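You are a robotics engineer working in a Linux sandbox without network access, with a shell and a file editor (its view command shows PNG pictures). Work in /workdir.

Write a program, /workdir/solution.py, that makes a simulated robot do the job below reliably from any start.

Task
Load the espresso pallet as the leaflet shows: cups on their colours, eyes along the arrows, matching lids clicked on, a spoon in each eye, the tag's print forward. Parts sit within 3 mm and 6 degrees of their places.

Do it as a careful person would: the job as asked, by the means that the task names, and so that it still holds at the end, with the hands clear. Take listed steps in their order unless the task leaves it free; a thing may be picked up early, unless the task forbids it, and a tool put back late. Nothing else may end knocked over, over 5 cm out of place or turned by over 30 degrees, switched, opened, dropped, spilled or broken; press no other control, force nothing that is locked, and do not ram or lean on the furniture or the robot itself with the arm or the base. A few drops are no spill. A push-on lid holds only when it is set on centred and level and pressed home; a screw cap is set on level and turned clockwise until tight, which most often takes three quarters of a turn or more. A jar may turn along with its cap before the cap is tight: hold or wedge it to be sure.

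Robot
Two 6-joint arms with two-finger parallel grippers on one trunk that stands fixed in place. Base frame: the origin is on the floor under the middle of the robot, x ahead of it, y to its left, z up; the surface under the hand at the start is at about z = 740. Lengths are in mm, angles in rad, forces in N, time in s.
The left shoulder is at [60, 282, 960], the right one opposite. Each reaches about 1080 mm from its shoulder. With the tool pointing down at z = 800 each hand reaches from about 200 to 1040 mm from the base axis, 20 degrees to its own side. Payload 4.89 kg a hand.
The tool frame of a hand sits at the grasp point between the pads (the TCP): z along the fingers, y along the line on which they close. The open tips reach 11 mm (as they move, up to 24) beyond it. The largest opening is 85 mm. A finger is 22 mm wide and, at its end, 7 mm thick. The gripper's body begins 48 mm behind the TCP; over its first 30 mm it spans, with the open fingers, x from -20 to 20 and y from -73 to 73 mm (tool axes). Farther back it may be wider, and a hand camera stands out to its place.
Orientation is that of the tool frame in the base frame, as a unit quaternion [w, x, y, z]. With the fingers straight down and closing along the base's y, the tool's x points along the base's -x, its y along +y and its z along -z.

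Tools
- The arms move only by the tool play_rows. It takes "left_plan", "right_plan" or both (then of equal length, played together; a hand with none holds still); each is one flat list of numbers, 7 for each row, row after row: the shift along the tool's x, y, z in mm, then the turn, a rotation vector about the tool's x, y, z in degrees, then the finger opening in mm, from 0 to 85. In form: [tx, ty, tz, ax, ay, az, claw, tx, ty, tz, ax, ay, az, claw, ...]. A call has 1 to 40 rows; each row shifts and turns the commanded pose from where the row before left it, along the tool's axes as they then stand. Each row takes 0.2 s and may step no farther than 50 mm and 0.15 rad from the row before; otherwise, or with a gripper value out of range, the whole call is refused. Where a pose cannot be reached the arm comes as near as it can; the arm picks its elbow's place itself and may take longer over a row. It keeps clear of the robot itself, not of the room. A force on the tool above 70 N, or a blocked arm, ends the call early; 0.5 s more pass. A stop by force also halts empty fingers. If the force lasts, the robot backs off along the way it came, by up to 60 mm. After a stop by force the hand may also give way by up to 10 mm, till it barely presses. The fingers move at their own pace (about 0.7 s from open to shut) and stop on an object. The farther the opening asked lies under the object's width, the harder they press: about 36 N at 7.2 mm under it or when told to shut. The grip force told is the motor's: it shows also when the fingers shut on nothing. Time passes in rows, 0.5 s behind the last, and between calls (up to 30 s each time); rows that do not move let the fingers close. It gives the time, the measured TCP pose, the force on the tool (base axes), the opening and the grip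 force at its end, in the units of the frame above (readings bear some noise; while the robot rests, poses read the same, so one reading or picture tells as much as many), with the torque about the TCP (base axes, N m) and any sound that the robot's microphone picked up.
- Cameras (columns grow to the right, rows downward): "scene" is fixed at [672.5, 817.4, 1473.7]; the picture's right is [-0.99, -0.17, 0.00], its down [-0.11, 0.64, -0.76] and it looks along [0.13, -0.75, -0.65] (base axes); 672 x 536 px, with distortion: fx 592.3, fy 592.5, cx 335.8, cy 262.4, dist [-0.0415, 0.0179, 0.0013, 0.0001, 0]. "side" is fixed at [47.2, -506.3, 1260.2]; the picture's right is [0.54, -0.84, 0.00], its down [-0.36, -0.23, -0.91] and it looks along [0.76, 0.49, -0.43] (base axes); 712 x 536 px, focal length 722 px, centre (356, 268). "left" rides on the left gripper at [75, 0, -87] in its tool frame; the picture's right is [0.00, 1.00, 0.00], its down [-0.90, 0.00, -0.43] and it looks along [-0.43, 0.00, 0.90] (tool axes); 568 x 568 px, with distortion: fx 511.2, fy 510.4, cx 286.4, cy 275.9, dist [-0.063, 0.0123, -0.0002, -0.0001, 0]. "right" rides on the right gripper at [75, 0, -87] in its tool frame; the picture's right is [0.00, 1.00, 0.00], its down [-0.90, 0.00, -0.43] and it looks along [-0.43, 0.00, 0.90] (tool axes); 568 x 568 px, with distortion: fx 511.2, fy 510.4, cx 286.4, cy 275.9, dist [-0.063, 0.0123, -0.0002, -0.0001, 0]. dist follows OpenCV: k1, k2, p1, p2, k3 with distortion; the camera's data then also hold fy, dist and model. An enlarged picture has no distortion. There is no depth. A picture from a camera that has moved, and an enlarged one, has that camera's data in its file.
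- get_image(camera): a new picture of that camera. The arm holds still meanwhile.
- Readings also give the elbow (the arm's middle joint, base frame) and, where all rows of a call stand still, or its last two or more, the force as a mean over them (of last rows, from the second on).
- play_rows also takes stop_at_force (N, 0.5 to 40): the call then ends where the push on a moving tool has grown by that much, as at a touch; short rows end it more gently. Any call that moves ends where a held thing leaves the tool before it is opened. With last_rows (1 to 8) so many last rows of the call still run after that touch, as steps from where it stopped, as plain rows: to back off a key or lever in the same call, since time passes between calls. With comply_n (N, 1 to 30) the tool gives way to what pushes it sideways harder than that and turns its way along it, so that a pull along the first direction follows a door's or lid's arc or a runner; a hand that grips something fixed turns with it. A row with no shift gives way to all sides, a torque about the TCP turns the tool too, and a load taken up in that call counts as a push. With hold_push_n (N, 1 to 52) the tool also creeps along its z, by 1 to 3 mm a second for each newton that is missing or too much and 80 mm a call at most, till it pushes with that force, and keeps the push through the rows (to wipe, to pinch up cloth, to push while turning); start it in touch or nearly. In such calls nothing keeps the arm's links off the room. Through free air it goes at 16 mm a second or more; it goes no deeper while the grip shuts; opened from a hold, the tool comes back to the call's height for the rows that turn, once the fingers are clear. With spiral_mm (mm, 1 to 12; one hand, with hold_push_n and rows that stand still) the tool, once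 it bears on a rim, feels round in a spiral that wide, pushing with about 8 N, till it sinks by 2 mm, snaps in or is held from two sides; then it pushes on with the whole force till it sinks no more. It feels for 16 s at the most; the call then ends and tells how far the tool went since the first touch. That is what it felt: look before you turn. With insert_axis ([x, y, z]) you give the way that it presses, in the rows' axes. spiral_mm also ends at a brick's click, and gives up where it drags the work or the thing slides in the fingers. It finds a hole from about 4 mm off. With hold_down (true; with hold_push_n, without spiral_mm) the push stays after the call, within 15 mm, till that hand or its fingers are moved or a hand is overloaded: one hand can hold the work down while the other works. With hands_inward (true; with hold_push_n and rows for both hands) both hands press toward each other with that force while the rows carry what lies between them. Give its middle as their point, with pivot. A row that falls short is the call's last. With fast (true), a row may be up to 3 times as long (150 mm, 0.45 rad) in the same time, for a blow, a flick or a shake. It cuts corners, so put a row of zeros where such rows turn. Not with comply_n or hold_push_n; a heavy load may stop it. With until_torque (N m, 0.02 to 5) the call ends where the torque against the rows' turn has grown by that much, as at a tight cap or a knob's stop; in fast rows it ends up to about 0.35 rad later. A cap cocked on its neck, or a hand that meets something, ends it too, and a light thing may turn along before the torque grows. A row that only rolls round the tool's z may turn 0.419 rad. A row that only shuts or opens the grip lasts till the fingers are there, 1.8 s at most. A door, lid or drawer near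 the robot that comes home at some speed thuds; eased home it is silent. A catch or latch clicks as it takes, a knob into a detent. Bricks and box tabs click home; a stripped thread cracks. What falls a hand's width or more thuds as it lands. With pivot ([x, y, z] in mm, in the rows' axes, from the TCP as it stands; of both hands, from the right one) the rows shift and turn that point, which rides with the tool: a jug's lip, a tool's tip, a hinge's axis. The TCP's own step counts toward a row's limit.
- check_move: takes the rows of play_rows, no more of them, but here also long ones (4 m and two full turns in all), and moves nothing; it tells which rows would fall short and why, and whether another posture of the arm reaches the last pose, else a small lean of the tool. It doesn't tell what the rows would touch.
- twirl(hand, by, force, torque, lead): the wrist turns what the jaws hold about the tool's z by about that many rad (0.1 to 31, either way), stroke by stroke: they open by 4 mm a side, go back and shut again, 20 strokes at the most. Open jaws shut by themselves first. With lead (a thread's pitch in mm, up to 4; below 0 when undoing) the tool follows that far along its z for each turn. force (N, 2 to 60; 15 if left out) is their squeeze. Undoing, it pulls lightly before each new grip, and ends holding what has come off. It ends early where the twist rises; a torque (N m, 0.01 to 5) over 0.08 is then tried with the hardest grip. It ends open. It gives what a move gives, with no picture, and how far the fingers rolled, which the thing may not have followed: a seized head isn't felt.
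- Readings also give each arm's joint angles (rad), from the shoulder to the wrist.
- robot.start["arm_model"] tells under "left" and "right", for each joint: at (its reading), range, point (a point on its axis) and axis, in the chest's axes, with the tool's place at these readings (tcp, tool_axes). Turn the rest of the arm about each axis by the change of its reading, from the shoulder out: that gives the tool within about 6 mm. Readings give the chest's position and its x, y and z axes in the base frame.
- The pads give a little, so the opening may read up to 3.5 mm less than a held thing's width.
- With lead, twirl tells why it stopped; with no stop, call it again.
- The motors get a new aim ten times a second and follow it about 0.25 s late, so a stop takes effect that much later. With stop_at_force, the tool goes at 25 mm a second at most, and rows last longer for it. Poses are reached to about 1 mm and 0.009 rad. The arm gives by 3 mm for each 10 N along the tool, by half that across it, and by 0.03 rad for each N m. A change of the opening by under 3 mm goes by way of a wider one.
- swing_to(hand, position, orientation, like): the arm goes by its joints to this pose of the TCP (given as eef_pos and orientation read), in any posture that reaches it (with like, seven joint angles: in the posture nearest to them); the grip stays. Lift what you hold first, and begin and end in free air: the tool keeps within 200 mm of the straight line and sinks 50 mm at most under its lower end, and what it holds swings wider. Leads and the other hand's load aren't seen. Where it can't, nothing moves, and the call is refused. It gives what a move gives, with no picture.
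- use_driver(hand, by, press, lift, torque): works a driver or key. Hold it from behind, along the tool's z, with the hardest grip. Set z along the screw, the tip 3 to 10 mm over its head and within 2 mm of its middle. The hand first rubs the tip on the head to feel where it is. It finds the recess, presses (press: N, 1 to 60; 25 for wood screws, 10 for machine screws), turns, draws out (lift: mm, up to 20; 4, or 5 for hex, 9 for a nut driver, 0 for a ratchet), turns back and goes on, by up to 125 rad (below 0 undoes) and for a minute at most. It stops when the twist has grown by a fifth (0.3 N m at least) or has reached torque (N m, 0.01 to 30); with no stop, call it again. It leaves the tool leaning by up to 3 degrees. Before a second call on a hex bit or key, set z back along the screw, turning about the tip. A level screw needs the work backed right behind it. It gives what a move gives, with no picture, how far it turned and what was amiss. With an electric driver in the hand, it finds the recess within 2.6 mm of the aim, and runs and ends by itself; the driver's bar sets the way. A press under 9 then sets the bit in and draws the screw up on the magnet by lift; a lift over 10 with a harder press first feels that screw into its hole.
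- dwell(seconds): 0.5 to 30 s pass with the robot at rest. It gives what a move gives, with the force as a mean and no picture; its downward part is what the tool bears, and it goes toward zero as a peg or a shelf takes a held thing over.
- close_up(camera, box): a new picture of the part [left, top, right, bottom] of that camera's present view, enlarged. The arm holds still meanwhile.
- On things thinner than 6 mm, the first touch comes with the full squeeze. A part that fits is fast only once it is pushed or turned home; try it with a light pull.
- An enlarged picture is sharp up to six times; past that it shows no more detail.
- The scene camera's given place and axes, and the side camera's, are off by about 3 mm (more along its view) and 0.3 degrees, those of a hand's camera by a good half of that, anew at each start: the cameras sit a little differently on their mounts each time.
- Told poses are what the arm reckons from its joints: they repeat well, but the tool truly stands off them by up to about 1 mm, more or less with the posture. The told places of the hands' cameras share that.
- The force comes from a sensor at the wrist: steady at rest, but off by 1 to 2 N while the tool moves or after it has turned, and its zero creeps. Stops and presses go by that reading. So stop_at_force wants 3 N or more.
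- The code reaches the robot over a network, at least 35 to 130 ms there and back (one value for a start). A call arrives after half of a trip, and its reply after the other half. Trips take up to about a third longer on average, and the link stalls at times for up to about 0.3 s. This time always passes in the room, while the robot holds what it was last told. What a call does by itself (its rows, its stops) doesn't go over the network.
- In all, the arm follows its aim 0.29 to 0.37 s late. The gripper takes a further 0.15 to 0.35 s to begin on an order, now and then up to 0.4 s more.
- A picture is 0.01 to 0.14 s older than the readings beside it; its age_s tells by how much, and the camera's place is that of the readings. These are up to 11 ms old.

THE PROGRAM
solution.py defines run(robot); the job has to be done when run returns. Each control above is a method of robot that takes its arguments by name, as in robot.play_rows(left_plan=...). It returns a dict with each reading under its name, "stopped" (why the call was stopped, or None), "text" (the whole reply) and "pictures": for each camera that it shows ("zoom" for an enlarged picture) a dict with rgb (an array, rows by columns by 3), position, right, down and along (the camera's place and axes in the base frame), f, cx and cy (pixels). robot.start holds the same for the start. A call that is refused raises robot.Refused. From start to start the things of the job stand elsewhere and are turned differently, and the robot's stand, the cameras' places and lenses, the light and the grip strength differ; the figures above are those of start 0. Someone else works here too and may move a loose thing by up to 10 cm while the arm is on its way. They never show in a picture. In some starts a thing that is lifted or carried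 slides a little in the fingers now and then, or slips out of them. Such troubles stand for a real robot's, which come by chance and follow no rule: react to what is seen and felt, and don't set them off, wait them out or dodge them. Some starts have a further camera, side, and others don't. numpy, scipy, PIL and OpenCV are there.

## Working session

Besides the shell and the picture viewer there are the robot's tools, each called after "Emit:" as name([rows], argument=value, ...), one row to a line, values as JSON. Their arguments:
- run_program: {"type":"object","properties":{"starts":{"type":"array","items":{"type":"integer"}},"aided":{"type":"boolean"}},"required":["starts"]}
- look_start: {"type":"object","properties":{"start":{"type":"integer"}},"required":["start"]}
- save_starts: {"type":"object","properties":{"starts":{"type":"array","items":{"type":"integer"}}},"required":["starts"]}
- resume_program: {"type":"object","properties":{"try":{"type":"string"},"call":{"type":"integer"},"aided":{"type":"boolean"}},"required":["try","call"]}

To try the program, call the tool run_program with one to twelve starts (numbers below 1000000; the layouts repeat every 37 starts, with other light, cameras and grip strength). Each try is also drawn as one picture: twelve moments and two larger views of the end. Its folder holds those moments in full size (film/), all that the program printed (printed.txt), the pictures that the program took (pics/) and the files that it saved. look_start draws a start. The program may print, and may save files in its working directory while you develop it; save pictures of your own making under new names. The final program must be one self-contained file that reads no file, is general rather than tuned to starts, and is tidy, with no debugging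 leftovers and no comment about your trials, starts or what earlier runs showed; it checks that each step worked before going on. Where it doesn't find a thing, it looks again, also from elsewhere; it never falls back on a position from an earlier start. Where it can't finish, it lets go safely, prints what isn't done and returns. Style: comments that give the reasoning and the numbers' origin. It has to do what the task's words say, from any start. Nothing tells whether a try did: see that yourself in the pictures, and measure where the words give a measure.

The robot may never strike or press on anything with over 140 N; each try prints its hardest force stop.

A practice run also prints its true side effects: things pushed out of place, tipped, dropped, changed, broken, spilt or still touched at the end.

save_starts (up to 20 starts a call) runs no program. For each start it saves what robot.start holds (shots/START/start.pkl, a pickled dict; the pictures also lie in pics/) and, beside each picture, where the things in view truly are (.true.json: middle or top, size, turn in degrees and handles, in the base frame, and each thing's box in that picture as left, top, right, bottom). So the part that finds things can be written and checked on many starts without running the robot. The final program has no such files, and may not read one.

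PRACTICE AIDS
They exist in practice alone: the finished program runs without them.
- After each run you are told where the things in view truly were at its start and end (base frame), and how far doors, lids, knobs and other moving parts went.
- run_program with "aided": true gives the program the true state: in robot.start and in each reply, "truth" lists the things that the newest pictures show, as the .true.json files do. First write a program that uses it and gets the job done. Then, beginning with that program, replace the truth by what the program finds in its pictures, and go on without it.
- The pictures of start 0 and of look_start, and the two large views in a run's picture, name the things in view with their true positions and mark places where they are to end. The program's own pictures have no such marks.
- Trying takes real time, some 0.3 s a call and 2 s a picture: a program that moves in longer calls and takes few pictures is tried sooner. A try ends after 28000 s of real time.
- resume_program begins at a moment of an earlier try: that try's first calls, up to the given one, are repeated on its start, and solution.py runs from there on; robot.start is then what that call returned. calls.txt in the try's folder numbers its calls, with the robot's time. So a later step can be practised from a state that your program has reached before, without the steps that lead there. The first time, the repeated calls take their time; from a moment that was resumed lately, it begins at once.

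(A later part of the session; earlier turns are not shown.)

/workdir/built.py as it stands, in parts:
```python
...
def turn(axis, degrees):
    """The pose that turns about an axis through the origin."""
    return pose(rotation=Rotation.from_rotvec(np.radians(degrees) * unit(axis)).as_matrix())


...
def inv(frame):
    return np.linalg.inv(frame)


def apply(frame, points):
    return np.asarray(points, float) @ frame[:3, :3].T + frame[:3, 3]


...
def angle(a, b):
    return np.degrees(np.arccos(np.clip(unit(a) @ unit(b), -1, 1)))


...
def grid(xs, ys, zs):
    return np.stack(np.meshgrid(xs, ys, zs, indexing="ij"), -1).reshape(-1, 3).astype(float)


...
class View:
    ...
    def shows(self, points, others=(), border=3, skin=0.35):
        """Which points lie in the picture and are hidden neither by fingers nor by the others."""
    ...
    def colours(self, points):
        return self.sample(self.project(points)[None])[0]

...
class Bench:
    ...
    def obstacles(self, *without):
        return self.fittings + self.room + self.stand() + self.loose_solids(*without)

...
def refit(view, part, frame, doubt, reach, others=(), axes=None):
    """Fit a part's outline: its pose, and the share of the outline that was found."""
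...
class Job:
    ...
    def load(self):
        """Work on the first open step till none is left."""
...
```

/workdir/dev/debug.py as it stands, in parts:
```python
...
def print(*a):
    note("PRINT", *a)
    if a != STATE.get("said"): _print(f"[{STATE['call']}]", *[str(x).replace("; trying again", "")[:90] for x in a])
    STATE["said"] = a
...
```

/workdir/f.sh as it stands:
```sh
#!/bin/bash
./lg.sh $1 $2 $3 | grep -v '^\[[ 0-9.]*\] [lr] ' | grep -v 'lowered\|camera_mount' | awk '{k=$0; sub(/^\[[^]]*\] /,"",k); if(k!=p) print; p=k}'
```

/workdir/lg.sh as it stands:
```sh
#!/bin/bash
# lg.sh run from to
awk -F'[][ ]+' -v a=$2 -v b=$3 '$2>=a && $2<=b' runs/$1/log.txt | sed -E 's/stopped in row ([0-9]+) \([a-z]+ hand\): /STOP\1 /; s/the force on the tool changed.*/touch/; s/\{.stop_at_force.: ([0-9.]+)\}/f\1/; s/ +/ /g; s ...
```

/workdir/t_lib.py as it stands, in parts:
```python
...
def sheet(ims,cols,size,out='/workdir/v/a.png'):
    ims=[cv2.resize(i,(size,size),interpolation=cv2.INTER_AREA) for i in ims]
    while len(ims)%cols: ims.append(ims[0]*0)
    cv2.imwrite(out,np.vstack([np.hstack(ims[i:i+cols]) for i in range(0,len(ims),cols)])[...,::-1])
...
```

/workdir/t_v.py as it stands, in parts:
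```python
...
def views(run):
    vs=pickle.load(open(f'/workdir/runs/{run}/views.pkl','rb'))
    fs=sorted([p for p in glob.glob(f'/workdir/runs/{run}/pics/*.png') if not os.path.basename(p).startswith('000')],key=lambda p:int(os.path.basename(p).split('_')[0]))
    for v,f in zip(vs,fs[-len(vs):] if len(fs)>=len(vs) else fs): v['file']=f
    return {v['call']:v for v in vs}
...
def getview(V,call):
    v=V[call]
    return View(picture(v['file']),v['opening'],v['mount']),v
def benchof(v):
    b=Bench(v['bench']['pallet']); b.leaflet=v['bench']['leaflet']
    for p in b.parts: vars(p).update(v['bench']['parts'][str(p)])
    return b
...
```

```bash
cd /workdir && cat dev/p2_vision.py dev/debug.py dev/drops.py mk.py t_v.py t_sub.py t_125.py t_rt.py t_pic.py
```

```text
# ---------------------------------------------------------------- pictures

def tint(rgb, colour):
    """How strongly pixels bear this colour: their saturation, faded out at other hues."""
    hsv = cv2.cvtColor(np.ascontiguousarray(rgb, np.float32), cv2.COLOR_RGB2HSV)
    off = np.abs((hsv[..., 0] - HUES[colour] + 180) % 360 - 180)
    # Red, orange and yellow lie only 20 degrees apart; blue and green have room.
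    width = 30 if colour in ("blue", "green") else 13
    gate = np.clip((width - off) / (0.4 * width), 0, 1)
    return hsv[..., 1] * gate * hsv[..., 2] / (hsv[..., 2] + 0.04)


class View:
    """A picture without distortion and its camera; mount corrects a hand camera's told place."""

    def __init__(self, picture, opening=None, mount=None):
        self.f, self.centre = picture["f"], np.array([picture["cx"], picture["cy"]])
        image = np.asarray(picture["rgb"], np.float32) / 255
        self.size = np.array(image.shape[1::-1])
        if "dist" in picture:
            lens = np.array([[self.f, 0, self.centre[0]],
                             [0, picture.get("fy", self.f), self.centre[1]], [0, 0, 1]])
            ideal = lens.copy()
            ideal[1, 1] = self.f
            maps = cv2.initUndistortRectifyMap(lens, np.array(picture["dist"], float), None,
                                               ideal, image.shape[1::-1], cv2.CV_32FC1)
            image = cv2.remap(image, *maps, cv2.INTER_CUBIC, borderMode=cv2.BORDER_REPLICATE)
        self.image = cv2.GaussianBlur(np.clip(image, 0, 1), (0, 0), 0.8)
        axes = np.stack([picture[name] for name in ("right", "down", "along")], 1)
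        self.told = pose(picture["position"], Rotation.from_matrix(axes).as_matrix())
        self.camera = self.told if mount is None else self.told @ mount
        self.eye = self.camera[:3, 3]
        self.tool = self.told @ inv(CAMERA)
        self.fingers = [] if opening is None else [
            solid.at(self.tool) for solid in finger_solids(opening)]
        self.tints = {}

    def local(self, points):
        return (np.asarray(points, float) - self.eye) @ self.camera[:3, :3]

    def project(self, points):
        p = self.local(points)
        return self.f * p[..., :2] / np.maximum(p[..., 2:], 1) + self.centre

    def on_level(self, pixels, z):
        """The points at this height that these pixels show."""
        xy = (np.asarray(pixels, float) - self.centre) / self.f
        ray = np.concatenate([xy, np.ones_like(xy[..., :1])], -1) @ self.camera[:3, :3].T
        return self.eye + ray * ((z - self.eye[2]) / np.minimum(ray[..., 2:], -1e-3))

    def scale(self, point):
        """Pixels to the millimetre at a point."""
        return self.f / max(self.local(point)[2], 1)

    def shows(self, points, others=(), border=3, skin=0.35):
        """Which points lie in the picture and are hidden neither by fingers nor by the others."""
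        points = np.atleast_2d(points)
        pixels = self.project(points)
        seen = ((pixels > border) & (pixels < self.size - border)).all(1)
        for solid in self.fingers:
            seen &= ~solid.hides(points, self.eye, -0.8)
        for solid in others:
            seen &= ~solid.hides(points, self.eye, skin)
        return seen

    def sample(self, pixels):
        pixels = np.ascontiguousarray(pixels, np.float32)
        return cv2.remap(self.image, pixels, None, cv2.INTER_LINEAR,
                         borderMode=cv2.BORDER_REPLICATE)

    def colours(self, points):
        return self.sample(self.project(points)[None])[0]

    def tint(self, colour):
        if colour not in self.tints:
            self.tints[colour] = tint(self.image, colour)
        return self.tints[colour]

    def cover(self, solids):
        """The mask of what these solids cover."""
        mask = np.zeros(self.image.shape[:2], np.uint8)
        for solid in solids:
            paint(mask, self.project(solid.corners()), 1)
        return mask


def paint(canvas, pixels, value):
    """Fill the hull of these pixels."""
    points = np.round(np.clip(pixels, -3000, 3000) * 16).astype(np.int32)
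    cv2.fillConvexPoly(canvas, cv2.convexHull(points), value, shift=4)


# ---------------------------------------------------------------- outlines

# An outline takes the camera's place in a part's frame and gives a list of edges in that frame,
# each as (points, tangents, outward directions, contrast). The contrast says what lies on the
# inner side: a colour, "dark", "bright" or "any".

def line_edge(a, b, outward, contrast, spacing=2.5):
    a, b = np.array(a, float), np.array(b, float)
    count = max(2, int(length(b - a) / spacing))
    points = a + ((np.arange(count) + 0.7) / (count + 0.4))[:, None] * (b - a)
    return points, np.tile(unit(b - a), (count, 1)), np.tile(outward, (count, 1)), contrast


def trimmed(edge, keep):
    return *(values[keep] for values in edge[:3]), edge[3]


def polygon_edges(corners, contrast, spacing=2.5):
    corners = np.array(corners, float)
    return [line_edge(a, b, unit((a + b) / 2 - corners.mean(0)), contrast, spacing)
            for a, b in zip(corners, np.roll(corners, 1, 0))]


def rectangle_edges(half_x, half_y, centre):
    corners = np.multiply([(1, 1, 0), (1, -1, 0), (-1, -1, 0), (-1, 1, 0)], (half_x, half_y, 0))
    return polygon_edges(corners + centre, "any", 1.5)


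def circle_edge(radius, z, radial, axial, contrast, keep=slice(None), count=48, centre=(0, 0, 0)):
    out = circle(1, 0, count)
    return trimmed((circle(radius, z, count) + centre, np.cross(Z, out),
                    radial * out + axial * Z, contrast), keep)


def box_edges(box, eye, contrast, spacing=2.5, creases=True):
    """A box's edges against the background and, with creases, those between its faces."""
    eye, ends, edges = apply(box.back, eye), (box.low, box.high), []
    for along in range(3):
        i, j = (along + 1) % 3, (along + 2) % 3
        for si, sj in ((0, 0), (0, 1), (1, 0), (1, 1)):
            a, outward = box.low.copy(), np.zeros(3)
            a[i], a[j], outward[i], outward[j] = ends[si][i], ends[sj][j], 2 * si - 1, 2 * sj - 1
            facing = ((eye - a) * outward > 0).sum()
            if facing == 1 or (facing == 2 and creases):
                b = a.copy()
                b[along] = box.high[along]
                edges.append(line_edge(*apply(box.frame, [a, b]), box.frame[:3, :3] @ outward,
                                       contrast if facing == 1 else "any", spacing))
    return edges


def wall_facing(body, eye, count=48):
    """Where round a cone its wall faces the eye."""
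    slope = (body.radii[1] - body.radii[0]) / (body.high[2] - body.low[2])
    normals = circle(1, -slope, count)
    return ((eye - circle(body.radii[0], body.low[2], count)) * normals).sum(1) > 0


def cone_edges(body, eye, colour, spans):
    """A cone's contour: the arcs of both ends, and its two flanks over these heights."""
    wall = wall_facing(body, eye)
    low, high = body.low[2], body.high[2]
    edges = [circle_edge(body.radii[0], low, 1, -1, colour, wall != (eye[2] < low)),
             circle_edge(body.radii[1], high, 1, 1, colour, wall != (eye[2] > high))]
    share = body.radius(eye[2]) / max(np.hypot(eye[0], eye[1]), 1e-6)
    if abs(share) < 1:
        for side in (-1, 1):
            a = np.arctan2(eye[1], eye[0]) + side * np.arccos(share)
            out = np.array([np.cos(a), np.sin(a), 0])
            edges += [line_edge(*(out * body.radius(z) + z * Z for z in span), out, colour, 3.5)
                      for span in spans]
    return edges


def cup_outline(colour):
    """A cup's contour, the two edges of its grey band and the inside of its rim."""
    def outline(eye):
        wall = wall_facing(CUP_BODY, eye)
        edges = cone_edges(CUP_BODY, eye, colour, [(1, BAND[0] - 2), (BAND[1] + 2, 61)])
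        for z, way in zip(BAND, (1, -1)):
            # The band stands 0.9 mm proud, so that corner shows which is the farther from the eye.
            proud = 0.9 if (eye[2] - z) * way > 0 else 0.1
            edges.append(circle_edge(CUP_BODY.radius(z) + proud, z, 0.13 * way, way, colour, wall))
        if eye[2] > CUP_HEIGHT + 10:
            edges.append(circle_edge(CUP_RIM - CUP_WALL, CUP_HEIGHT, -1, 0, colour))
        return edges
    return outline


def eye_outline(eye):
    edges = box_edges(EYE, eye, "any", 2) + box_edges(EYE_NECK, eye, "any", 2)
    # Drop the seam between neck and block, and the neck's root in the band.
    edges = [trimmed(edge, (np.abs(edge[0][:, 1]) > 6) | (edge[0][:, 0] > 33)) for edge in edges]
    if eye[2] > EYE_TOP + 10:
        edges += rectangle_edges(2.7, 4.6, (EYE_SLOT, 0, EYE_TOP))
    return edges


def lid_outline(colour):
    def outline(eye):
        edges = cone_edges(LID_BODY, eye, colour, [(1, LID_SKIRT - 1)])
        if eye[2] > LID_DOT:
            edges.append(circle_edge(2.2, LID_DOT, -1, 0, colour, count=16))
        return edges
    return outline


def lid_creases(eye):
    """The steps in a lid's top. Walls are darker than flats, since the light comes from above."""
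    slope = (circle(1, 0) @ eye - 25) / max(eye[2], 1) * (eye[2] > LID_DOT)
    return [circle_edge(radius, z, 1, 0, contrast, side * slope > 0.15)
            for side, radius, z, contrast in (
                (1, LID_RADIUS, LID_SKIRT, "bright"), (1, 26.1, 11.9, "dark"),
                (1, 25.35, 14.6, "bright"), (-1, 23.55, 14.55, "dark"),
                (-1, 22.85, 13.4, "bright"))]


def spoon_outline(eye):
    """The handle's edges, and the contour of the bowl: half an ellipsoid, cut off at its root."""
    rim = circle(1, 0, 32)[:, (0, 2, 1)] * (9.3, 0, 15)
    bowl = np.vstack([rim * size + (0, y, 55) for size, y in (
        (1, 2.5), (1, 1.4), (0.85, -0.3), (0.6, -1.6), (0.3, -2.3))])
    bowl[:, 2] = np.maximum(bowl[:, 2], 44.5)
    way = unit(bowl.mean(0) - eye)
    across = np.linalg.svd(way[None])[2][1:]
    flat = (bowl - eye) @ across.T / ((bowl - eye) @ way)[:, None]
    ring = bowl[cv2.convexHull(np.float32(1000 * flat), returnPoints=False)[:, 0]]
    middles = (ring + np.roll(ring, 1, 0)) / 2
    contour = middles, unit(ring - middles), unit(middles - bowl.mean(0)), "any"
    # Seen along the spoon, the bowl hides the handle's last third.
    shown = 30 if way[2] < -0.6 else 43
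    return [trimmed(contour, middles[:, 2] > 44.6)] + [
        trimmed(edge, edge[0][:, 2] < shown)
        for edge in box_edges(SPOON_HANDLE, eye, "any", 1.5, creases=False)]


def holder_outline(eye):
    return box_edges(SPOON_HOLDER, eye, "any", 1.5) + rectangle_edges(4.55, 2.8, (0, 0, SPOON_HANG))


def tag_outline(eye):
    """The black face that the eye sees. The narrow faces catch the light and count as outside."""
    corners = grid([1.5 * np.sign(eye[0])], [-25.15, 25.15], [0.7, 36])
    return polygon_edges(corners[[0, 1, 3, 2]], "dark", 2)


def pallet_outline(eye):
    """The green slot and rings, and the coloured arrows."""
    edges = box_edges(SLOT, eye, "green", 2.5, creases=False)
    for colour, (x, y) in RINGS.items():
        side = np.sign(y)
        edges += polygon_edges([(x - 13, y + 31 * side, 0.3), (x + 13, y + 31 * side, 0.3),
                                (x, y + 52 * side, 0.3)], colour, 4)
        wall = wall_facing(RING, eye - (x, y, 0), 32)
        edges += [circle_edge(RING_RADII[0], 0, 1, -1, "green", wall, 32, (x, y, 0)),
                  circle_edge(RING_RADII[1], RING_HEIGHT, 1, 1, "green", ~wall, 32, (x, y, 0))]
    return edges


def leaflet_outline(eye):
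    corners = [(0, -210, 0), (0, 210, 0), (0, 210, 297), (0, -210, 297)]
    return polygon_edges(apply(LEAFLET_LEAN, corners), "bright", 15)


def tips_outline(eye):
    """The corners of the open fingertips."""
    tip, w, edges = tip_depth(85), 85 / 2, []
    for s in (-1, 1):
        edges += [line_edge((10, s * (w + 1.2), tip - 1.5), (10, s * (w + 6.5), tip - 1.5),
                            (1, 0, 1), "dark", 0.5),
                  line_edge((6, s * (w + 0.7), tip), (-6, s * (w + 0.7), tip),
                            (0, -s, 1), "dark", 1),
                  line_edge((11, s * (w + 7.3), tip - 4), (11, s * (w + 7.3), tip - 13),
                            (1, s, 0), "dark", 1)]
    return edges


def part_outline(part, frame):
    if part.kind == "tag" and abs(frame[2, 0]) > 0.75:
        # A face that is turned up mirrors the light, and may be no darker than the board.
        return lambda eye: box_edges(TAG, eye, "any", 2, creases=False)
    return {"cup": cup_outline(part.colour), "lid": lid_outline(part.colour),
            "spoon": spoon_outline, "tag": tag_outline}[part.kind]


# ---------------------------------------------------------------- fitting outlines

def visible_edges(view, outline, frame, own, others):
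    """The outline's points that the view shows, with tangents, outward ways and contrasts."""
    eye = apply(inv(frame), view.eye)
    edges = outline(eye)
    points, tangents, outward = (np.vstack([edge[k] for edge in edges]) for k in range(3))
    contrasts = np.concatenate([[edge[3]] * len(edge[0]) for edge in edges])
    seen = view.shows(apply(frame, points), others)
    for solid in own:
        seen &= ~solid.hides(points, eye)
    return points[seen], tangents[seen], outward[seen], contrasts[seen]


def match_edges(view, frame, edges, reach):
    """Search across each edge point, reach pixels either way: normals, offsets and strengths."""
    points, tangents, outward, contrasts = edges
    pixels = view.project(apply(frame, points))
    along = unit(view.project(apply(frame, points + 0.2 * tangents)) - pixels)
    normals = along[:, ::-1] * (1, -1)
    out = view.project(apply(frame, points + 0.2 * outward)) - pixels
    normals *= np.where((normals * out).sum(1) < 0, -1, 1)[:, None]
    half = int(np.ceil(reach)) + 2
    line = pixels[:, None] + np.arange(-half, half + 1)[:, None] * normals[:, None]
    rgb = sum(view.sample(line + k * along[:, None]) for k in (-1.5, 0, 1.5)) / 3
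    # Square roots even out light and shade.
    root = np.sqrt(rgb + 0.01)
    step = root[:, :-2] - root[:, 2:]
    strength = length(step)
    for contrast in set(contrasts) - {"any"}:
        k = contrasts == contrast
        if contrast in HUES:
            share = tint(rgb[k], contrast)
            drop = np.maximum(share[:, :-2] - share[:, 2:], 0)
            strength[k] = np.sqrt(strength[k] * drop) * 0.5
        else:
            strength[k] = np.maximum(step[k].sum(-1) * (0.58 if contrast == "bright" else -0.58), 0)
    offsets = np.arange(2 - half, half - 1)
    left, middle, right = strength[:, :-2], strength[:, 1:-1], strength[:, 2:]
    peaks = np.minimum(middle, 0.15) * (middle >= left) * (middle >= right)
    best = np.argmax(peaks / (1 + 2 * (offsets / reach) ** 2), 1)
    rows = np.arange(len(best))
    # Grain alone gives steps of about 0.015.
    weights = np.clip((peaks[rows, best] - 0.018) / 0.025, 0, 1)
    # Roots and tints pull a blurred edge to its darker side, so the plain values place it.
< truncated lines 324-351 >
...l, frame, (), others)
            edges = [np.concatenate(pair) for pair in zip(edges, more)]
        normals, offsets, strengths = match_edges(view, frame, edges, reach)
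        centre, points = apply(frame, middle), apply(frame, edges[0])
        p = view.local(points)
        pull = np.column_stack([normals, -(normals * p[:, :2]).sum(1) / p[:, 2]])
        pull = (view.f / p[:, 2:] * pull) @ view.camera[:3, :3].T
        slopes = np.hstack([pull @ axes, np.cross(points - centre, pull) @ axes])
        step, spread = np.zeros(6), max(reach / 4, 0.8)
        for loose in (3, 1.5, 1, 1):
            weights = strengths / (1 + ((offsets - slopes @ step) / (loose * spread)) ** 2) ** 2
            weighted = slopes.T * weights / spread ** 2
            step = np.linalg.solve(weighted @ slopes + np.diag(doubt ** -2),
                                   weighted @ offsets - total / doubt ** 2)
        total += step
        spin = Rotation.from_rotvec(axes @ step[3:]).as_matrix()
        frame = pose(centre + axes @ step[:3], spin) @ pose(-centre) @ frame
    return frame, float(np.mean((strengths * (np.abs(offsets) < 1.8))[:count])), count


def support(view, outline, frame, own=(), others=(), reach=2.5):
    """Share and number of the outline's visible points that lie on edges just as it stands."""
    edges = visible_edges(view, outline, frame, own, others)
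    if len(edges[0]) < 4:
        return 0.0, 0
    _, offsets, strengths = match_edges(view, frame, edges, reach)
    return float(np.mean(strengths * (np.abs(offsets) < 0.75 * reach))), len(offsets)



# ================================================================ DEBUG (development only)
import pickle, time, traceback
np.set_printoptions(precision=1, suppress=True, linewidth=200)
LOG = open("log.txt", "w")
STATE = {"call": 0, "t": 0.0, "truth": [], "ctx": [], "views": []}
def note(*a):
    LOG.write(f"[{STATE['call']:3d} {STATE['t']:5.1f}] " + " ".join(str(x) for x in a) + "\n"); LOG.flush()
def brief(f):
    return "None" if f is None else f"{f[:3, 3]} h{heading(f):.1f} T{tilt(f):.1f}"
class Spy:
    def __init__(self, robot):
        self._r, self.start, self.Refused = robot, robot.start, robot.Refused
    def __getattr__(self, name):
        def call(**k):
            rep = getattr(self._r, name)(**k)
            STATE["call"] += 1; STATE["t"] = rep.get("t", STATE["t"])
            if "truth" in rep and rep.get("pictures"): STATE["truth"] = rep["truth"]
            if name == "play_rows":
                h = "left" if "left_plan" in k else "right"
                rows = np.array(k[h + "_plan"]).reshape(-1, 7)
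                opts = {a: b for a, b in k.items() if not a.endswith("_plan")}
                note("   play", h[0], len(rows), "claw", rows[-1, 6], opts or "", "->", np.array(rep[h + "_eef_pos"]), "Tq", np.array(rep[h + "_wrist_torque"]) * 100, "w", rep[h + "_width"], "F", np.array(rep[h + "_wrist_force"]), (rep["stopped"] or "")[:110], ("HEARD " + rep["heard"]) if "heard" in rep else "")
            return rep
        return call
TN = {"cup": "espresso cup", "lid": "espresso lid", "spoon": "tasting spoon", "tag": "batch tag"}
def versus(kind, f):
    if f is None: return ""
    c = apply(f, (9, 0, 31) if kind == "cup" else MIDDLES[kind])
    ts = [t for t in STATE["truth"] if t["name"] == TN[kind]]
    if not ts: return ""
    t = min(ts, key=lambda t: length(np.array(t["centre"]) - c))
    off = {"cup": 0, "lid": 0, "spoon": 90, "tag": 90}[kind]
    return f"| err {c - t['centre']} yaw {(heading(f) - t['yaw'] - off + 180) % 360 - 180:.1f} trueT {t['tilt']}"
def wrap(cls, name, after=None, before=None):
    old = getattr(cls, name)
    def new(self, *a, **k):
        if before: before(self, *a, **k)
        r = old(self, *a, **k)
        if after: after(self, r, *a, **k)
        return r
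    setattr(cls, name, new)
def looked(self, view, *a, **k):
    view.call = STATE["call"]
    b = STATE["job"].bench
    STATE["views"].append(dict(call=STATE["call"], hand=self.hand, opening=min(self.width(), 85), mount=self.mount, zoom=bool(a), truth=STATE["truth"], held=self.part and (str(self.part), self.grip),
        bench=b and dict(pallet=b.pallet, leaflet=b.leaflet, parts={str(p): dict(vars(p)) for p in b.parts})))
    if self.part: STATE["views"][-1]["held"] = (str(self.part), tuple(self.grip))
    pickle.dump(STATE["views"], open("views.pkl", "wb"))
wrap(Arm, "look", looked)
wrap(Job, "__init__", lambda s, r, *a: (STATE.update(job=s), note("mounts", [x.mount[:3, 3] for x in s.arms.values()])))
wrap(Job, "find_bench", lambda s, r: note("pallet", brief(s.bench.pallet), "leaflet", brief(s.bench.leaflet)))
wrap(Job, "search", lambda s, r, *a: note("searched; missing", [str(p) for p in s.bench.parts if p.frame is None]))
wrap(Job, "track", lambda s, r, v, p: note("track", p, r, brief(p.frame), "eye" if p.eye_seen else "", "share %.2f" % STATE.get("share", 0), versus(p.kind, p.frame), "misfit", np.array(s.bench.misfit(p)) if s.bench.misfit(p)[0] < 20 else ""))
wrap(Job, "plan", lambda s, r, p: note("PLAN", p, r[0].hand, "final" if r[0].final else "stop", brief(r[0].end), "lean %.0f/%.0f" % (180 - tilt(p.frame @ r[0].grip.tool), 180 - tilt(r[0].end @ r[0].grip.tool)), "cost", r[0].grip.cost))
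def held_after(s, r, v, arm):
    f = v.tool @ inv(arm.grip.tool); d = inv(v.tool) @ f @ STATE["grip0"]
    m = np.array(MIDDLES[arm.part.kind]); mv = apply(inv(arm.grip.tool), m) - apply(inv(STATE["grip0"]), m)
    note("hold", arm.part, "moved", mv, np.degrees(rotation_vector(d)), "share %.2f" % STATE.get("share", 0), versus(arm.part.kind, f))
wrap(Job, "measure_hold", held_after, lambda s, v, arm: STATE.update(grip0=arm.grip.tool))
wrap(Job, "aim_at", lambda s, r, v, p, m, h: note("goal", p, "shift", (r - m.end)[:3, 3], "turn %.1f" % heading(r @ inv(m.end)), versus("cup", r @ inv(m.end) @ s.bench.cups[p.colour].frame) if p.kind in ("lid", "spoon") and m.final else ""))
wrap(Job, "inspect", lambda s, r, v, p: note("INSPECT", p, np.array(s.bench.misfit(p)), "ok" if s.in_place(p) else "NOT OK"))
wrap(Arm, "lower", lambda s, r, t, *a, **k: note("   lowered: off", (s.measured() - t)[:3, 3], "lag before", STATE["lag"]), lambda s, *a, **k: STATE.update(lag=(s.measured() - s.aim)[:3, 3]))
wrap(Job, "hand_over", lambda s, r, a: note("HANDED", s.other(a).part, "w", s.other(a).width()))
def spy_on(name, show):
    old = globals()[name]
    def new(*a, **k):
        t0 = time.process_time(); r = old(*a, **k); note(name, show(r, *a), "cpu %.1f" % (time.process_time() - t0)); return r
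    globals()[name] = new
spy_on("spot_fallen", lambda r, v, b, p, pts: f"{p} {r[0]:.2f} {brief(r[1])} {versus(p.kind, r[1])}")
spy_on("refind_fallen", lambda r, v, b, p: f"{p} {r[0]:.2f} {brief(r[1])} {versus(p.kind, r[1])}")
spy_on("plan_floor_grip", lambda r, *a: r and (r[0], *r[1], *r[2:]))
spy_on("plan_meeting", lambda r, *a: r and brief(r[0]))
spy_on("see_offered", lambda r, v, p, t, g: f"share {r[1]:.2f} moved {brief(g.tool @ inv(t) @ r[0])} {versus(p.kind, r[0])}")
spy_on("camera_mount", lambda r, *a: f"{r[0]:.2f} {r[1][:3, 3]}")
spy_on("see_eye", lambda r, v, b, c, *a: f"{r[1]} {brief(r[0])} {versus('cup', r[0])}")
_refit = refit
def refit(*a, **k):
    r = _refit(*a, **k); STATE["share"] = r[1]; return r
_print = print
def print(*a):
    note("PRINT", *a)
    if a != STATE.get("said"): _print(f"[{STATE['call']}]", *[str(x).replace("; trying again", "")[:90] for x in a])
    STATE["said"] = a
STATES = []
def snapshot(job):
    b = job.bench
    if b is None: return
    STATES.append(dict(call=STATE["call"], mounts={h: a.mount for h, a in job.arms.items()}, pallet=b.pallet, leaflet=b.leaflet, parts={str(p): dict(vars(p)) for p in b.parts}))
    pickle.dump(STATES, open("states.pkl", "wb"))
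wrap(Job, "recover", lambda s, r, *a: snapshot(s))
def before_advance(s, p):
    if STATE.get("cur") is not p: snapshot(s); note("LOAD", p)
    STATE["cur"] = p
wrap(Job, "advance", None, before_advance)
SKIP = set()
_open, _load = Job.open_steps, Job.load
Job.open_steps = lambda s: [p for p in _open(s) if p not in SKIP and not (p.kind in ("lid", "spoon") and s.bench.cups[p.colour] in SKIP)]
def load(self):
    while True:
        try:
            return _load(self)
        except Setback as why:
            print("FAILED", why); SKIP.add(self.open_steps()[0]); self.withdraw()
Job.load = load
_review = Job.review
def review(self):
    if SKIP: return
    global refit
    old = refit
    def refit(v, p, *a, **k):
        r = old(v, p, *a, **k); note("review", p, "%.2f" % r[1]); return r
    try: _review(self)
    finally: refit = old
Job.review = review
_run = run
def run(robot):
    try:
        _run(Spy(robot))
    except Exception:
        note(traceback.format_exc()); raise
    finally:
        _print("calls", STATE["call"], "t", STATE["t"], "cpu", round(time.process_time()))

# forced drops (practice only)
def start_drops(robot):
    rng = np.random.default_rng(int(robot.start["pictures"]["left"]["rgb"].astype(int).sum()) + DROP_SEED)
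    names = [f"{c} {k}" for k in DROP_KINDS if k != "tag" for c in RINGS] + ["tag"] * ("tag" in DROP_KINDS) * 2
    STATE["drops"] = set(rng.choice(names, DROP_COUNT, replace=False)); STATE["rng"] = rng
_getattr = Spy.__getattr__
def dropping(self, name):
    call = _getattr(self, name)
    if name != "play_rows": return call
    def play(**k):
        if "drops" not in STATE: start_drops(self)
        h = "left" if "left_plan" in k else "right"
        arm = STATE["job"].arms[h]; rows = np.array(k[h + "_plan"]).reshape(-1, 7)
        if arm.part and str(arm.part) in STATE["drops"] and len(rows) >= 7 and len(k) == 1:
            STATE["drops"].discard(str(arm.part))
            n = int(STATE["rng"].integers(0, len(rows) - 1))
            rows = np.vstack([rows, [[0] * 7] * 3])[:n + 3]; rows[n:, 6] = min(arm.grip.width + 9, 85)
            rep = dict(call(**{h + "_plan": [float(x) for x in rows.ravel()]}))
            rep["stopped"] = f"FORCED DROP row {n}"
            return rep
        return call(**k)
    return play
Spy.__getattr__ = dropping
# mk.py RUN CALL script : solution.py that resumes with the state of RUN at CALL and runs test(job)
import sys,pickle,glob,base64,json,os,subprocess
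run,call,script=sys.argv[1],int(sys.argv[2]),sys.argv[3]
subprocess.run(['./build.sh'])
vs=pickle.load(open(f'runs/{run}/views.pkl','rb'))
mounts={v['hand']:v['mount'] for v in vs}
if os.path.exists(f'runs/{run}/states.pkl'):
    b=[s for s in pickle.load(open(f'runs/{run}/states.pkl','rb')) if s['call']<=call][-1]
    mounts=b['mounts']
else: b=[v for v in vs if v['call']>=call and v['bench']][0]['bench']
lens={h:json.load(open(f'runs/{run}/pics/000_{h}.json')) for h in ('left','right')}
def plain(o):
    import numpy as np
    if isinstance(o,np.ndarray): return {'__a':o.tolist()}
    if isinstance(o,np.generic): return o.item()
    if isinstance(o,dict): return {k:plain(v) for k,v in o.items()}
    return o
blob=json.dumps(plain(dict(mounts=mounts,bench=b,lens=lens)))
open('solution.py','a').write(f'''
import json
SAVED = json.loads({blob!r}, object_hook=lambda d: np.array(d["__a"]) if "__a" in d else d)
def resumed(robot):
    robot.start = dict(robot.start, pictures={{h: dict(l, rgb=np.zeros((568, 568, 3), np.uint8)) for h, l in SAVED["lens"].items()}})
    job = Job(robot)
    for h, arm in job.arms.items():
        arm.mount = SAVED["mounts"][h]; arm.claw = min(arm.width(), 85)
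    job.bench = b = Bench(SAVED["bench"]["pallet"]); b.leaflet = SAVED["bench"]["leaflet"]
    for p in b.parts: vars(p).update(SAVED["bench"]["parts"][str(p)])
    for p in b.parts: p.tries = 0
    test(job)
_run = resumed
'''+open(script).read())
from t_lib import *
from PIL import Image
def views(run):
    vs=pickle.load(open(f'/workdir/runs/{run}/views.pkl','rb'))
    fs=sorted([p for p in glob.glob(f'/workdir/runs/{run}/pics/*.png') if not os.path.basename(p).startswith('000')],key=lambda p:int(os.path.basename(p).split('_')[0]))
    for v,f in zip(vs,fs[-len(vs):] if len(fs)>=len(vs) else fs): v['file']=f
    return {v['call']:v for v in vs}
def picture(f):
    j=json.load(open(f[:-4]+'.json'))
    j['rgb']=np.array(Image.open(f).convert('RGB'))
    return j
def getview(V,call):
    v=V[call]
    return View(picture(v['file']),v['opening'],v['mount']),v
def benchof(v):
    b=Bench(v['bench']['pallet']); b.leaflet=v['bench']['leaflet']
    for p in b.parts: vars(p).update(v['bench']['parts'][str(p)])
    return b
def crop(view,im,p,r,z):
    c=view.project(p)*z; h=int(r*view.scale(p)*z)
    M=np.float32([[1,0,h-c[0]],[0,1,h-c[1]]]); return cv2.warpAffine(im,M,(2*h,2*h))
def hiders(view,v,*without):
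    if not v['bench']: return []
    b=benchof(v); others=[s for p in b.parts if str(p) not in without for s in p.solids()]
    if v['held']:
        k=v['held'][0].split()[-1]; others+=[s.at(view.tool@inv(v['held'][1][0])) for s in SHAPES[k]]
    return others
def sub(path, pairs):
    s=open(path).read()
    for a,b in pairs:
        if isinstance(a,tuple):
            i=s.index(a[0]); j=s.index(a[1],i) if a[1] else len(s); s=s[:i]+b+s[j:]
        else:
            assert a in s,a; s=s.replace(a,b)
    open(path,'w').write(s)
from t_v import *
import collections
def state(run,call):
    s=[s for s in pickle.load(open(f'runs/{run}/states.pkl','rb')) if s['call']<=call][-1]
    return benchof(dict(bench=s))
if __name__=='__main__':
  b=state('024_start125',33)
  for p in b.parts: print(p, p.frame[:3,3], heading(p.frame).round(), tilt(p.frame).round())
  p=b.cups['orange']; print(p.frame)
  for hand,side in SIDES.items():
    n=0
    for g in GRIPS['cup']:
        t=p.frame@g.tool
        s=max(strain(side,t),strain(side,raised(t,HOVER)))
        if np.isfinite(s):
            n+=1
            balls=arm_balls(side,t,g.opening)
            print(hand,round(float(s),1),round(180-tilt(t)),crowding(b,p,p.frame,hand,g,b.obstacles(p)), [round(clearance(balls,x),1) for x in (b.floors,b.stand(),b.loose_solids(p))])
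from t_v import *
V=views('033_start133'); ims=[]
for c in (373,375,388,390,392,402,414,423):
    view,v=getview(V,c)
    t=[t for t in v['truth'] if t['name']=='batch tag'][0]
    im=cv2.resize((view.image**.7*255).astype(np.uint8),None,fx=2,fy=2,interpolation=cv2.INTER_CUBIC)
    im=crop(view,im,np.array(t['centre'],float),45,2); im=cv2.resize(im,(300,300)); cv2.putText(im,str(c),(5,25),0,.8,(255,255,0),2); ims.append(im); print(c,t['centre'],t['yaw'],t['tilt'])
sheet(ims,4,300)
# t_pic.py RUN:call[,call..] ... : sheet of the views taken at or after these calls
from t_v import *
ims=[]
for arg in sys.argv[1:]:
    run,calls=arg.split(':'); V=views(run)
    for c in calls.split(','):
        k=min(x for x in V if x>=int(c)); im=np.array(Image.open(V[k]['file']).convert('RGB'))
        im=cv2.resize(((im/255)**.8*255).astype(np.uint8),(400,400),interpolation=cv2.INTER_AREA)
        cv2.putText(im,f"{run[-3:]}:{k}",(5,20),0,.6,(255,255,0),2); ims.append(im)
sheet(ims,min(4,len(ims)),400)
```

```bash
cd /workdir && export OMP_NUM_THREADS=1 OPENBLAS_NUM_THREADS=1 && python t_rt.py && cat t_lib.py t_ev.py && ./f.sh 033_start133 353 480
```

```text
373 [710.0, 179.0, 766.0] 94.0 180
375 [710.0, 179.0, 766.0] 94.0 180
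388 [807.0, 249.0, 749.0] 94.0 90
390 [807.0, 249.0, 749.0] 94.0 90
392 [807.0, 249.0, 749.0] 94.0 90
402 [684.0, 13.0, 891.0] 150.0 134
414 [720.0, 14.0, 823.0] 90.0 178
423 [720.0, 15.0, 786.0] 90.0 180
import glob,pickle,json,os,sys
src=''.join(open(f).read() for f in sorted(glob.glob('/workdir/dev/p[0-9]_*.py')))
open('/workdir/built.py','w').write(src)
from built import *
np.set_printoptions(precision=2,suppress=True,linewidth=160)
def loadd(run,name,mount=None):
    d=pickle.load(open(f'/workdir/runs/{run}/{name}.pkl','rb')); return View(list(d['pictures'].values())[0],d.get('w',85),mount),d
def draw(view,outline,frame,own=(),others=(),im=None,z=1):
    if im is None: im=cv2.resize((view.image**.8*255).astype(np.uint8),None,fx=z,fy=z,interpolation=cv2.INTER_CUBIC)
    e=visible_edges(view,outline,frame,own,others)
    if len(e[0]):
        n,o,s=match_edges(view,frame,e,2.5)
        for p,oo,ss in zip(view.project(apply(frame,e[0])),o,s):
            cv2.circle(im,tuple(((p+.5)*z*16-8).astype(int)),int(16*1.3),(0,255,0) if ss>.5 and abs(oo)<1.8 else (255,0,255),-1,cv2.LINE_AA,4)
    return im
def sheet(ims,cols,size,out='/workdir/v/a.png'):
    ims=[cv2.resize(i,(size,size),interpolation=cv2.INTER_AREA) for i in ims]
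    while len(ims)%cols: ims.append(ims[0]*0)
    cv2.imwrite(out,np.vstack([np.hstack(ims[i:i+cols]) for i in range(0,len(ims),cols)])[...,::-1])
RUNS=[os.path.basename(r) for r in sorted(glob.glob('/workdir/runs/007_*'))]
import sys,pickle,glob,numpy as np,os
for r in sorted(glob.glob(f'runs/{sys.argv[1]}*')):
    vs=pickle.load(open(r+'/views.pkl','rb'))
    tag=[t for v in vs for t in v['truth'] if t['name']=='batch tag'][0]
    P=np.array(tag['centre'][:2])+(115,-220); P=np.round(P)
    last={}
    for v in vs:
        for t in v['truth']:
            c=np.array(t['centre'])-(*P,0)
            for col,(x,y) in dict(b=(56,1),o=(56,-1),r=(-34,1),y=(-34,-1)).items():
                for n,k,w,z in (('espresso cup','C',54,799),('espresso lid','L',45,829),('tasting spoon','S',83.2,809)):
                    e=c-(x,y*w,z)
                    if t['name']==n and np.linalg.norm(e)<10: last[k+col]=(np.linalg.norm(e),(t['yaw']-90*y+180)%360-180 if k!='L' else 0,t['tilt'])
            e=c-(-95,0,786)
            if t['name']=='batch tag' and np.linalg.norm(e)<10: last['T']=(np.linalg.norm(e),t['yaw']+90,t['tilt'])
    print(os.path.basename(r)[4:],len(last),' '.join(f"{k}{v[0]:.1f}"+(f"/{v[1]:.0f}" if k[0]!='L' else '')+(f"t{v[2]:.0f}" if v[2]>2 else '') for k,v in sorted(last.items())))
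[353 703.5] PRINT tag: FORCED DROP row 5; trying again
[357 709.0] spot_fallen tag 0.19 [775.8 54.4 773.7] h-122.0 T97.3 | err [65.6 -106.8 5.4] yaw 54.0 trueT 180 cpu 7.5
[359 721.0] track tag False None share 0.00 misfit 
[361 723.7] spot_fallen tag 0.16 [689.2 141.1 768.5] h3.1 T3.3 | err [-21.8 -37.7 20.5] yaw 179.1 trueT 180 cpu 8.4
[363 737.8] spot_fallen tag 0.19 [697.7 60.4 769.1] h-2.8 T1.4 | err [-12.7 -118.3 21.1] yaw 173.2 trueT 180 cpu 8.2
[365 749.6] spot_fallen tag 0.16 [675.7 -38.7 752.5] h178.8 T89.0 | err [-34.9 -199.7 -13.1] yaw -5.2 trueT 180 cpu 7.4
[368 765.5] spot_fallen tag 0.12 [657.5 -287.2 749.6] h174.5 T28.9 | err [-56.1 -474.1 -0.6] yaw -9.5 trueT 180 cpu 6.4
[371 779.0] spot_fallen tag 0.71 [706.2 181.4 754.2] h4.1 T1.8 | err [-3.2 2.2 6.2] yaw -179.9 trueT 180 cpu 6.5
[373 788.6] refind_fallen tag 0.86 [708. 178.6 749.8] h2.5 T4.5 | err [-0.6 -0. 1.8] yaw 178.5 trueT 180 cpu 0.2
[373 788.6] track tag True [710.8 179.4 785.7] h2.5 T175.5 share 0.86 | err [-0.6 -0. 1.8] yaw 178.5 trueT 180 misfit 
[373 788.6] plan_floor_grip ('left', array([0., 0., 0.]), array([0., 1., 0.]), 50, 0, 180, 0) cpu 0.1
[375 792.6] refind_fallen tag 0.72 [710.9 179.4 784.8] h3.8 T178.4 | err [0.4 0.3 0.8] yaw 179.8 trueT 180 cpu 0.2
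[375 792.6] track tag True [710.9 179.4 784.8] h3.8 T178.4 share 0.52 | err [0.4 0.3 0.8] yaw 179.8 trueT 180 misfit 
[381 802.0] hold tag moved [0. 0.1 0.1] [-0.2 0.7 0.2] share 0.98 | err [1.4 -0.2 0.2] yaw 179.8 trueT 180
[381 802.0] plan_meeting None cpu 0.0
[386 810.7] HANDED None w 84.8
[388 813.0] spot_fallen tag 0.56 [788.7 246.5 750.7] h3.4 T88.3 | err [-0.4 -1.3 2.3] yaw 179.4 trueT 90 cpu 6.7
[390 824.2] refind_fallen tag 0.88 [789.8 247.3 750.2] h-81.7 T90.0 | err [0.7 -0.6 1.3] yaw 94.3 trueT 90 cpu 0.2
[390 824.2] track tag True [825.7 249.5 750.3] h98.3 T90.0 share 0.81 | err [0.7 -0.6 1.3] yaw -85.7 trueT 90 misfit 
[390 824.2] plan_floor_grip ('left', array([0., 0., 0.]), array([0., 1., 0.]), 50, 0, 0, 0) cpu 0.1
[392 828.5] refind_fallen tag 0.62 [825.5 249.6 750.4] h25.4 T89.0 | err [0.5 -0.5 1.8] yaw -158.6 trueT 90 cpu 0.2
[392 828.5] track tag True [825.5 249.6 750.4] h25.4 T89.0 share 0.67 | err [0.5 -0.5 1.8] yaw -158.6 trueT 90 misfit 
[398 837.7] hold tag moved [0.2 0. -0.1] [0.4 -0.4 -0.5] share 1.00 | err [0.7 0. 0.8] yaw -145.3 trueT 90
[398 837.7] plan_meeting [697.8 36.8 893. ] h-120.7 T135.3 cpu 0.0
[402 848.2] see_offered share 0.95 moved [0.1 -0. -2.1] h-0.1 T3.9 | err [0.9 1.4 -1.6] yaw -179.3 trueT 134 cpu 0.0
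[409 858.7] HANDED tag w 50.1
[412 867.8] hold tag moved [-0.6 -0. -1.6] [0. 5.7 0.3] share 0.79 | err [0.4 -1.4 -1. ] yaw 179.6 trueT 177
[412 867.8] goal tag shift [0.4 0.1 0. ] turn -0.0 
[414 869.0] hold tag moved [0.5 0.1 -0. ] [0. -2. 0.1] share 0.91 | err [-0.2 -0.3 -0.8] yaw 179.8 trueT 178
[414 869.0] goal tag shift [0.6 0.4 0. ] turn 0.0 
[423 879.5] track tag True [719. 14. 768.1] h0.2 T1.2 share 0.91 | err [-0.6 -1. 0.1] yaw -179.8 trueT 180 misfit [0.1 1.2]
[423 879.5] INSPECT tag [0.1 1.2] ok
[426 889.5] review blue lid 0.98
[426 889.5] review orange lid 0.81
[426 889.5] review red lid 0.98
[426 889.5] review yellow lid 0.86
[426 889.5] review blue spoon 0.89
[426 889.5] review red spoon 0.96
[426 889.5] review orange spoon 0.96
[426 889.5] review yellow spoon 0.48
[426 889.5] review tag 0.65
```

View /workdir/v/a.png

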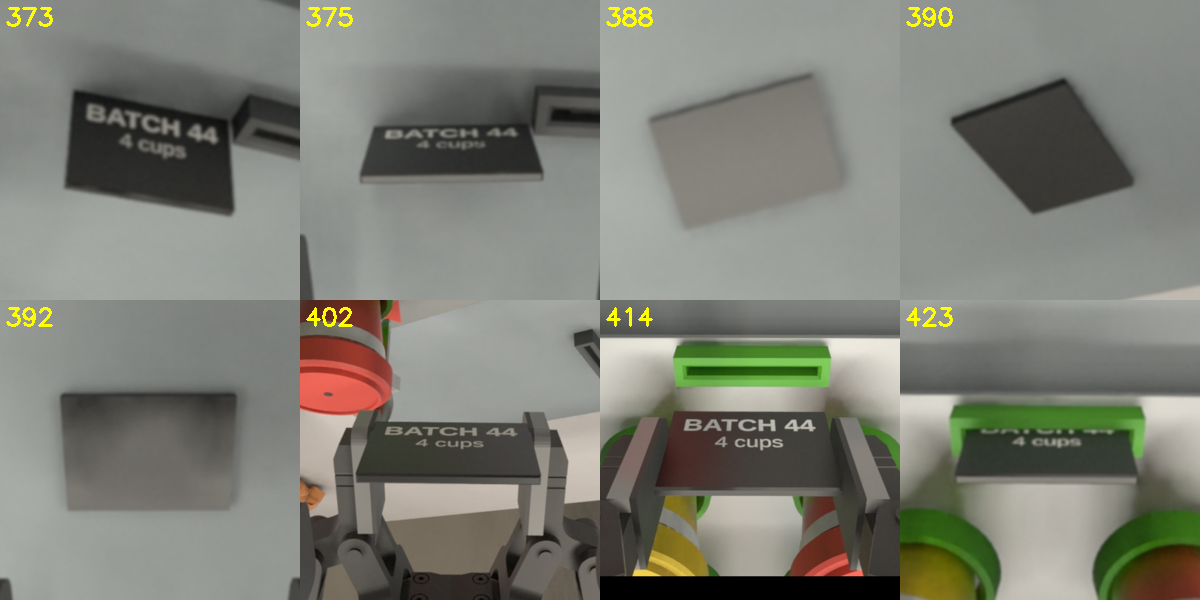

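```bash
cd /workdir && export OMP_NUM_THREADS=1 OPENBLAS_NUM_THREADS=1 && cat > t_rt2.py <<'E'
from t_v import *
import re
faces=[]
for r in sorted(glob.glob('runs/0[23]*')):
    run=os.path.basename(r)
    if not os.path.exists(r+'/log.txt') or not os.path.exists(r+'/views.pkl'): continue
    log=open(r+'/log.txt').read()
    calls=[int(c) for c in re.findall(r'\[ *(\d+) +[\d.]+\] track tag True',log)]
    fallen='spot_fallen tag' in log
    rv=[int(c) for c in re.findall(r'\[ *(\d+) +[\d.]+\] review tag',log)]
    if not fallen and len(faces)>150: continue
    try: V=views(run)
    except Exception as e: continue
    ks=sorted(V)
    for c in (calls if fallen else [])+rv[:1]:
        nxt=[k for k in ks if k>c]
        if c not in V: continue
        src=V[nxt[0]] if nxt and c not in rv else V[c]
        f=src['bench']['parts']['tag']['frame']
        if f is None:
            if not src['held']: continue
            b=benchof(V[c]); f=b.tag.frame
            if f is None: continue
        view,v=getview(V,c); b=benchof(v)
        f,sh=refit(view,b.tag,f,[2,2,2,2,2,2],3,b.obstacles(b.tag))
        if apply(inv(f), view.eye)[0] > 0: f=f@turn(Z,180)
        pts=grid([-1.5],np.arange(-25,25.1,.5),np.arange(0,36.1,.5))
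        g=view.colours(apply(f,pts)).reshape(101,73,3)
        ok=view.shows(apply(f,pts),b.obstacles(b.tag)).reshape(101,73)
        faces.append((run,c,g,ok,angle(apply(inv(f),view.eye),-X),sh))
pickle.dump(faces,open('v/faces.pkl','wb')); print(len(faces))
E
python t_rt2.py && cat > t_rt3.py <<'E'
from t_v import *
faces=pickle.load(open('v/faces.pkl','rb'))
ims=[]
for i,(run,c,g,ok,sl,sh) in enumerate(faces):
    grey=g.min(2)[8:-8,8:-8]; o=ok[8:-8,8:-8]
    top=cv2.morphologyEx(np.float32(grey),cv2.MORPH_TOPHAT,np.ones((1,17),np.uint8))
    ink=(top>0.1*grey+0.02)&o
    z=np.arange(4,32.1,.5)[None].repeat(85,0)
    im=(np.clip(g*(ok[...,None]*.7+.3),0,1)**.7*255).astype(np.uint8).transpose(1,0,2)[::-1,::-1]
    im=cv2.resize(np.ascontiguousarray(im),(130,94)); im=np.vstack([im,np.zeros((36,130,3),np.uint8)])
    cv2.putText(im,f"{i} s{sl:.0f} f{sh:.1f}",(2,108),0,.42,(255,255,0),1)
    cv2.putText(im,f"{ink.sum()/max(o.sum(),1):.2f} z{z[ink].mean() if ink.any() else 0:.0f}",(2,124),0,.45,(0,255,0),1)
    ims.append(im)
sheet(ims[:120],12,130)
E
python t_rt3.py
```

```text
143
```

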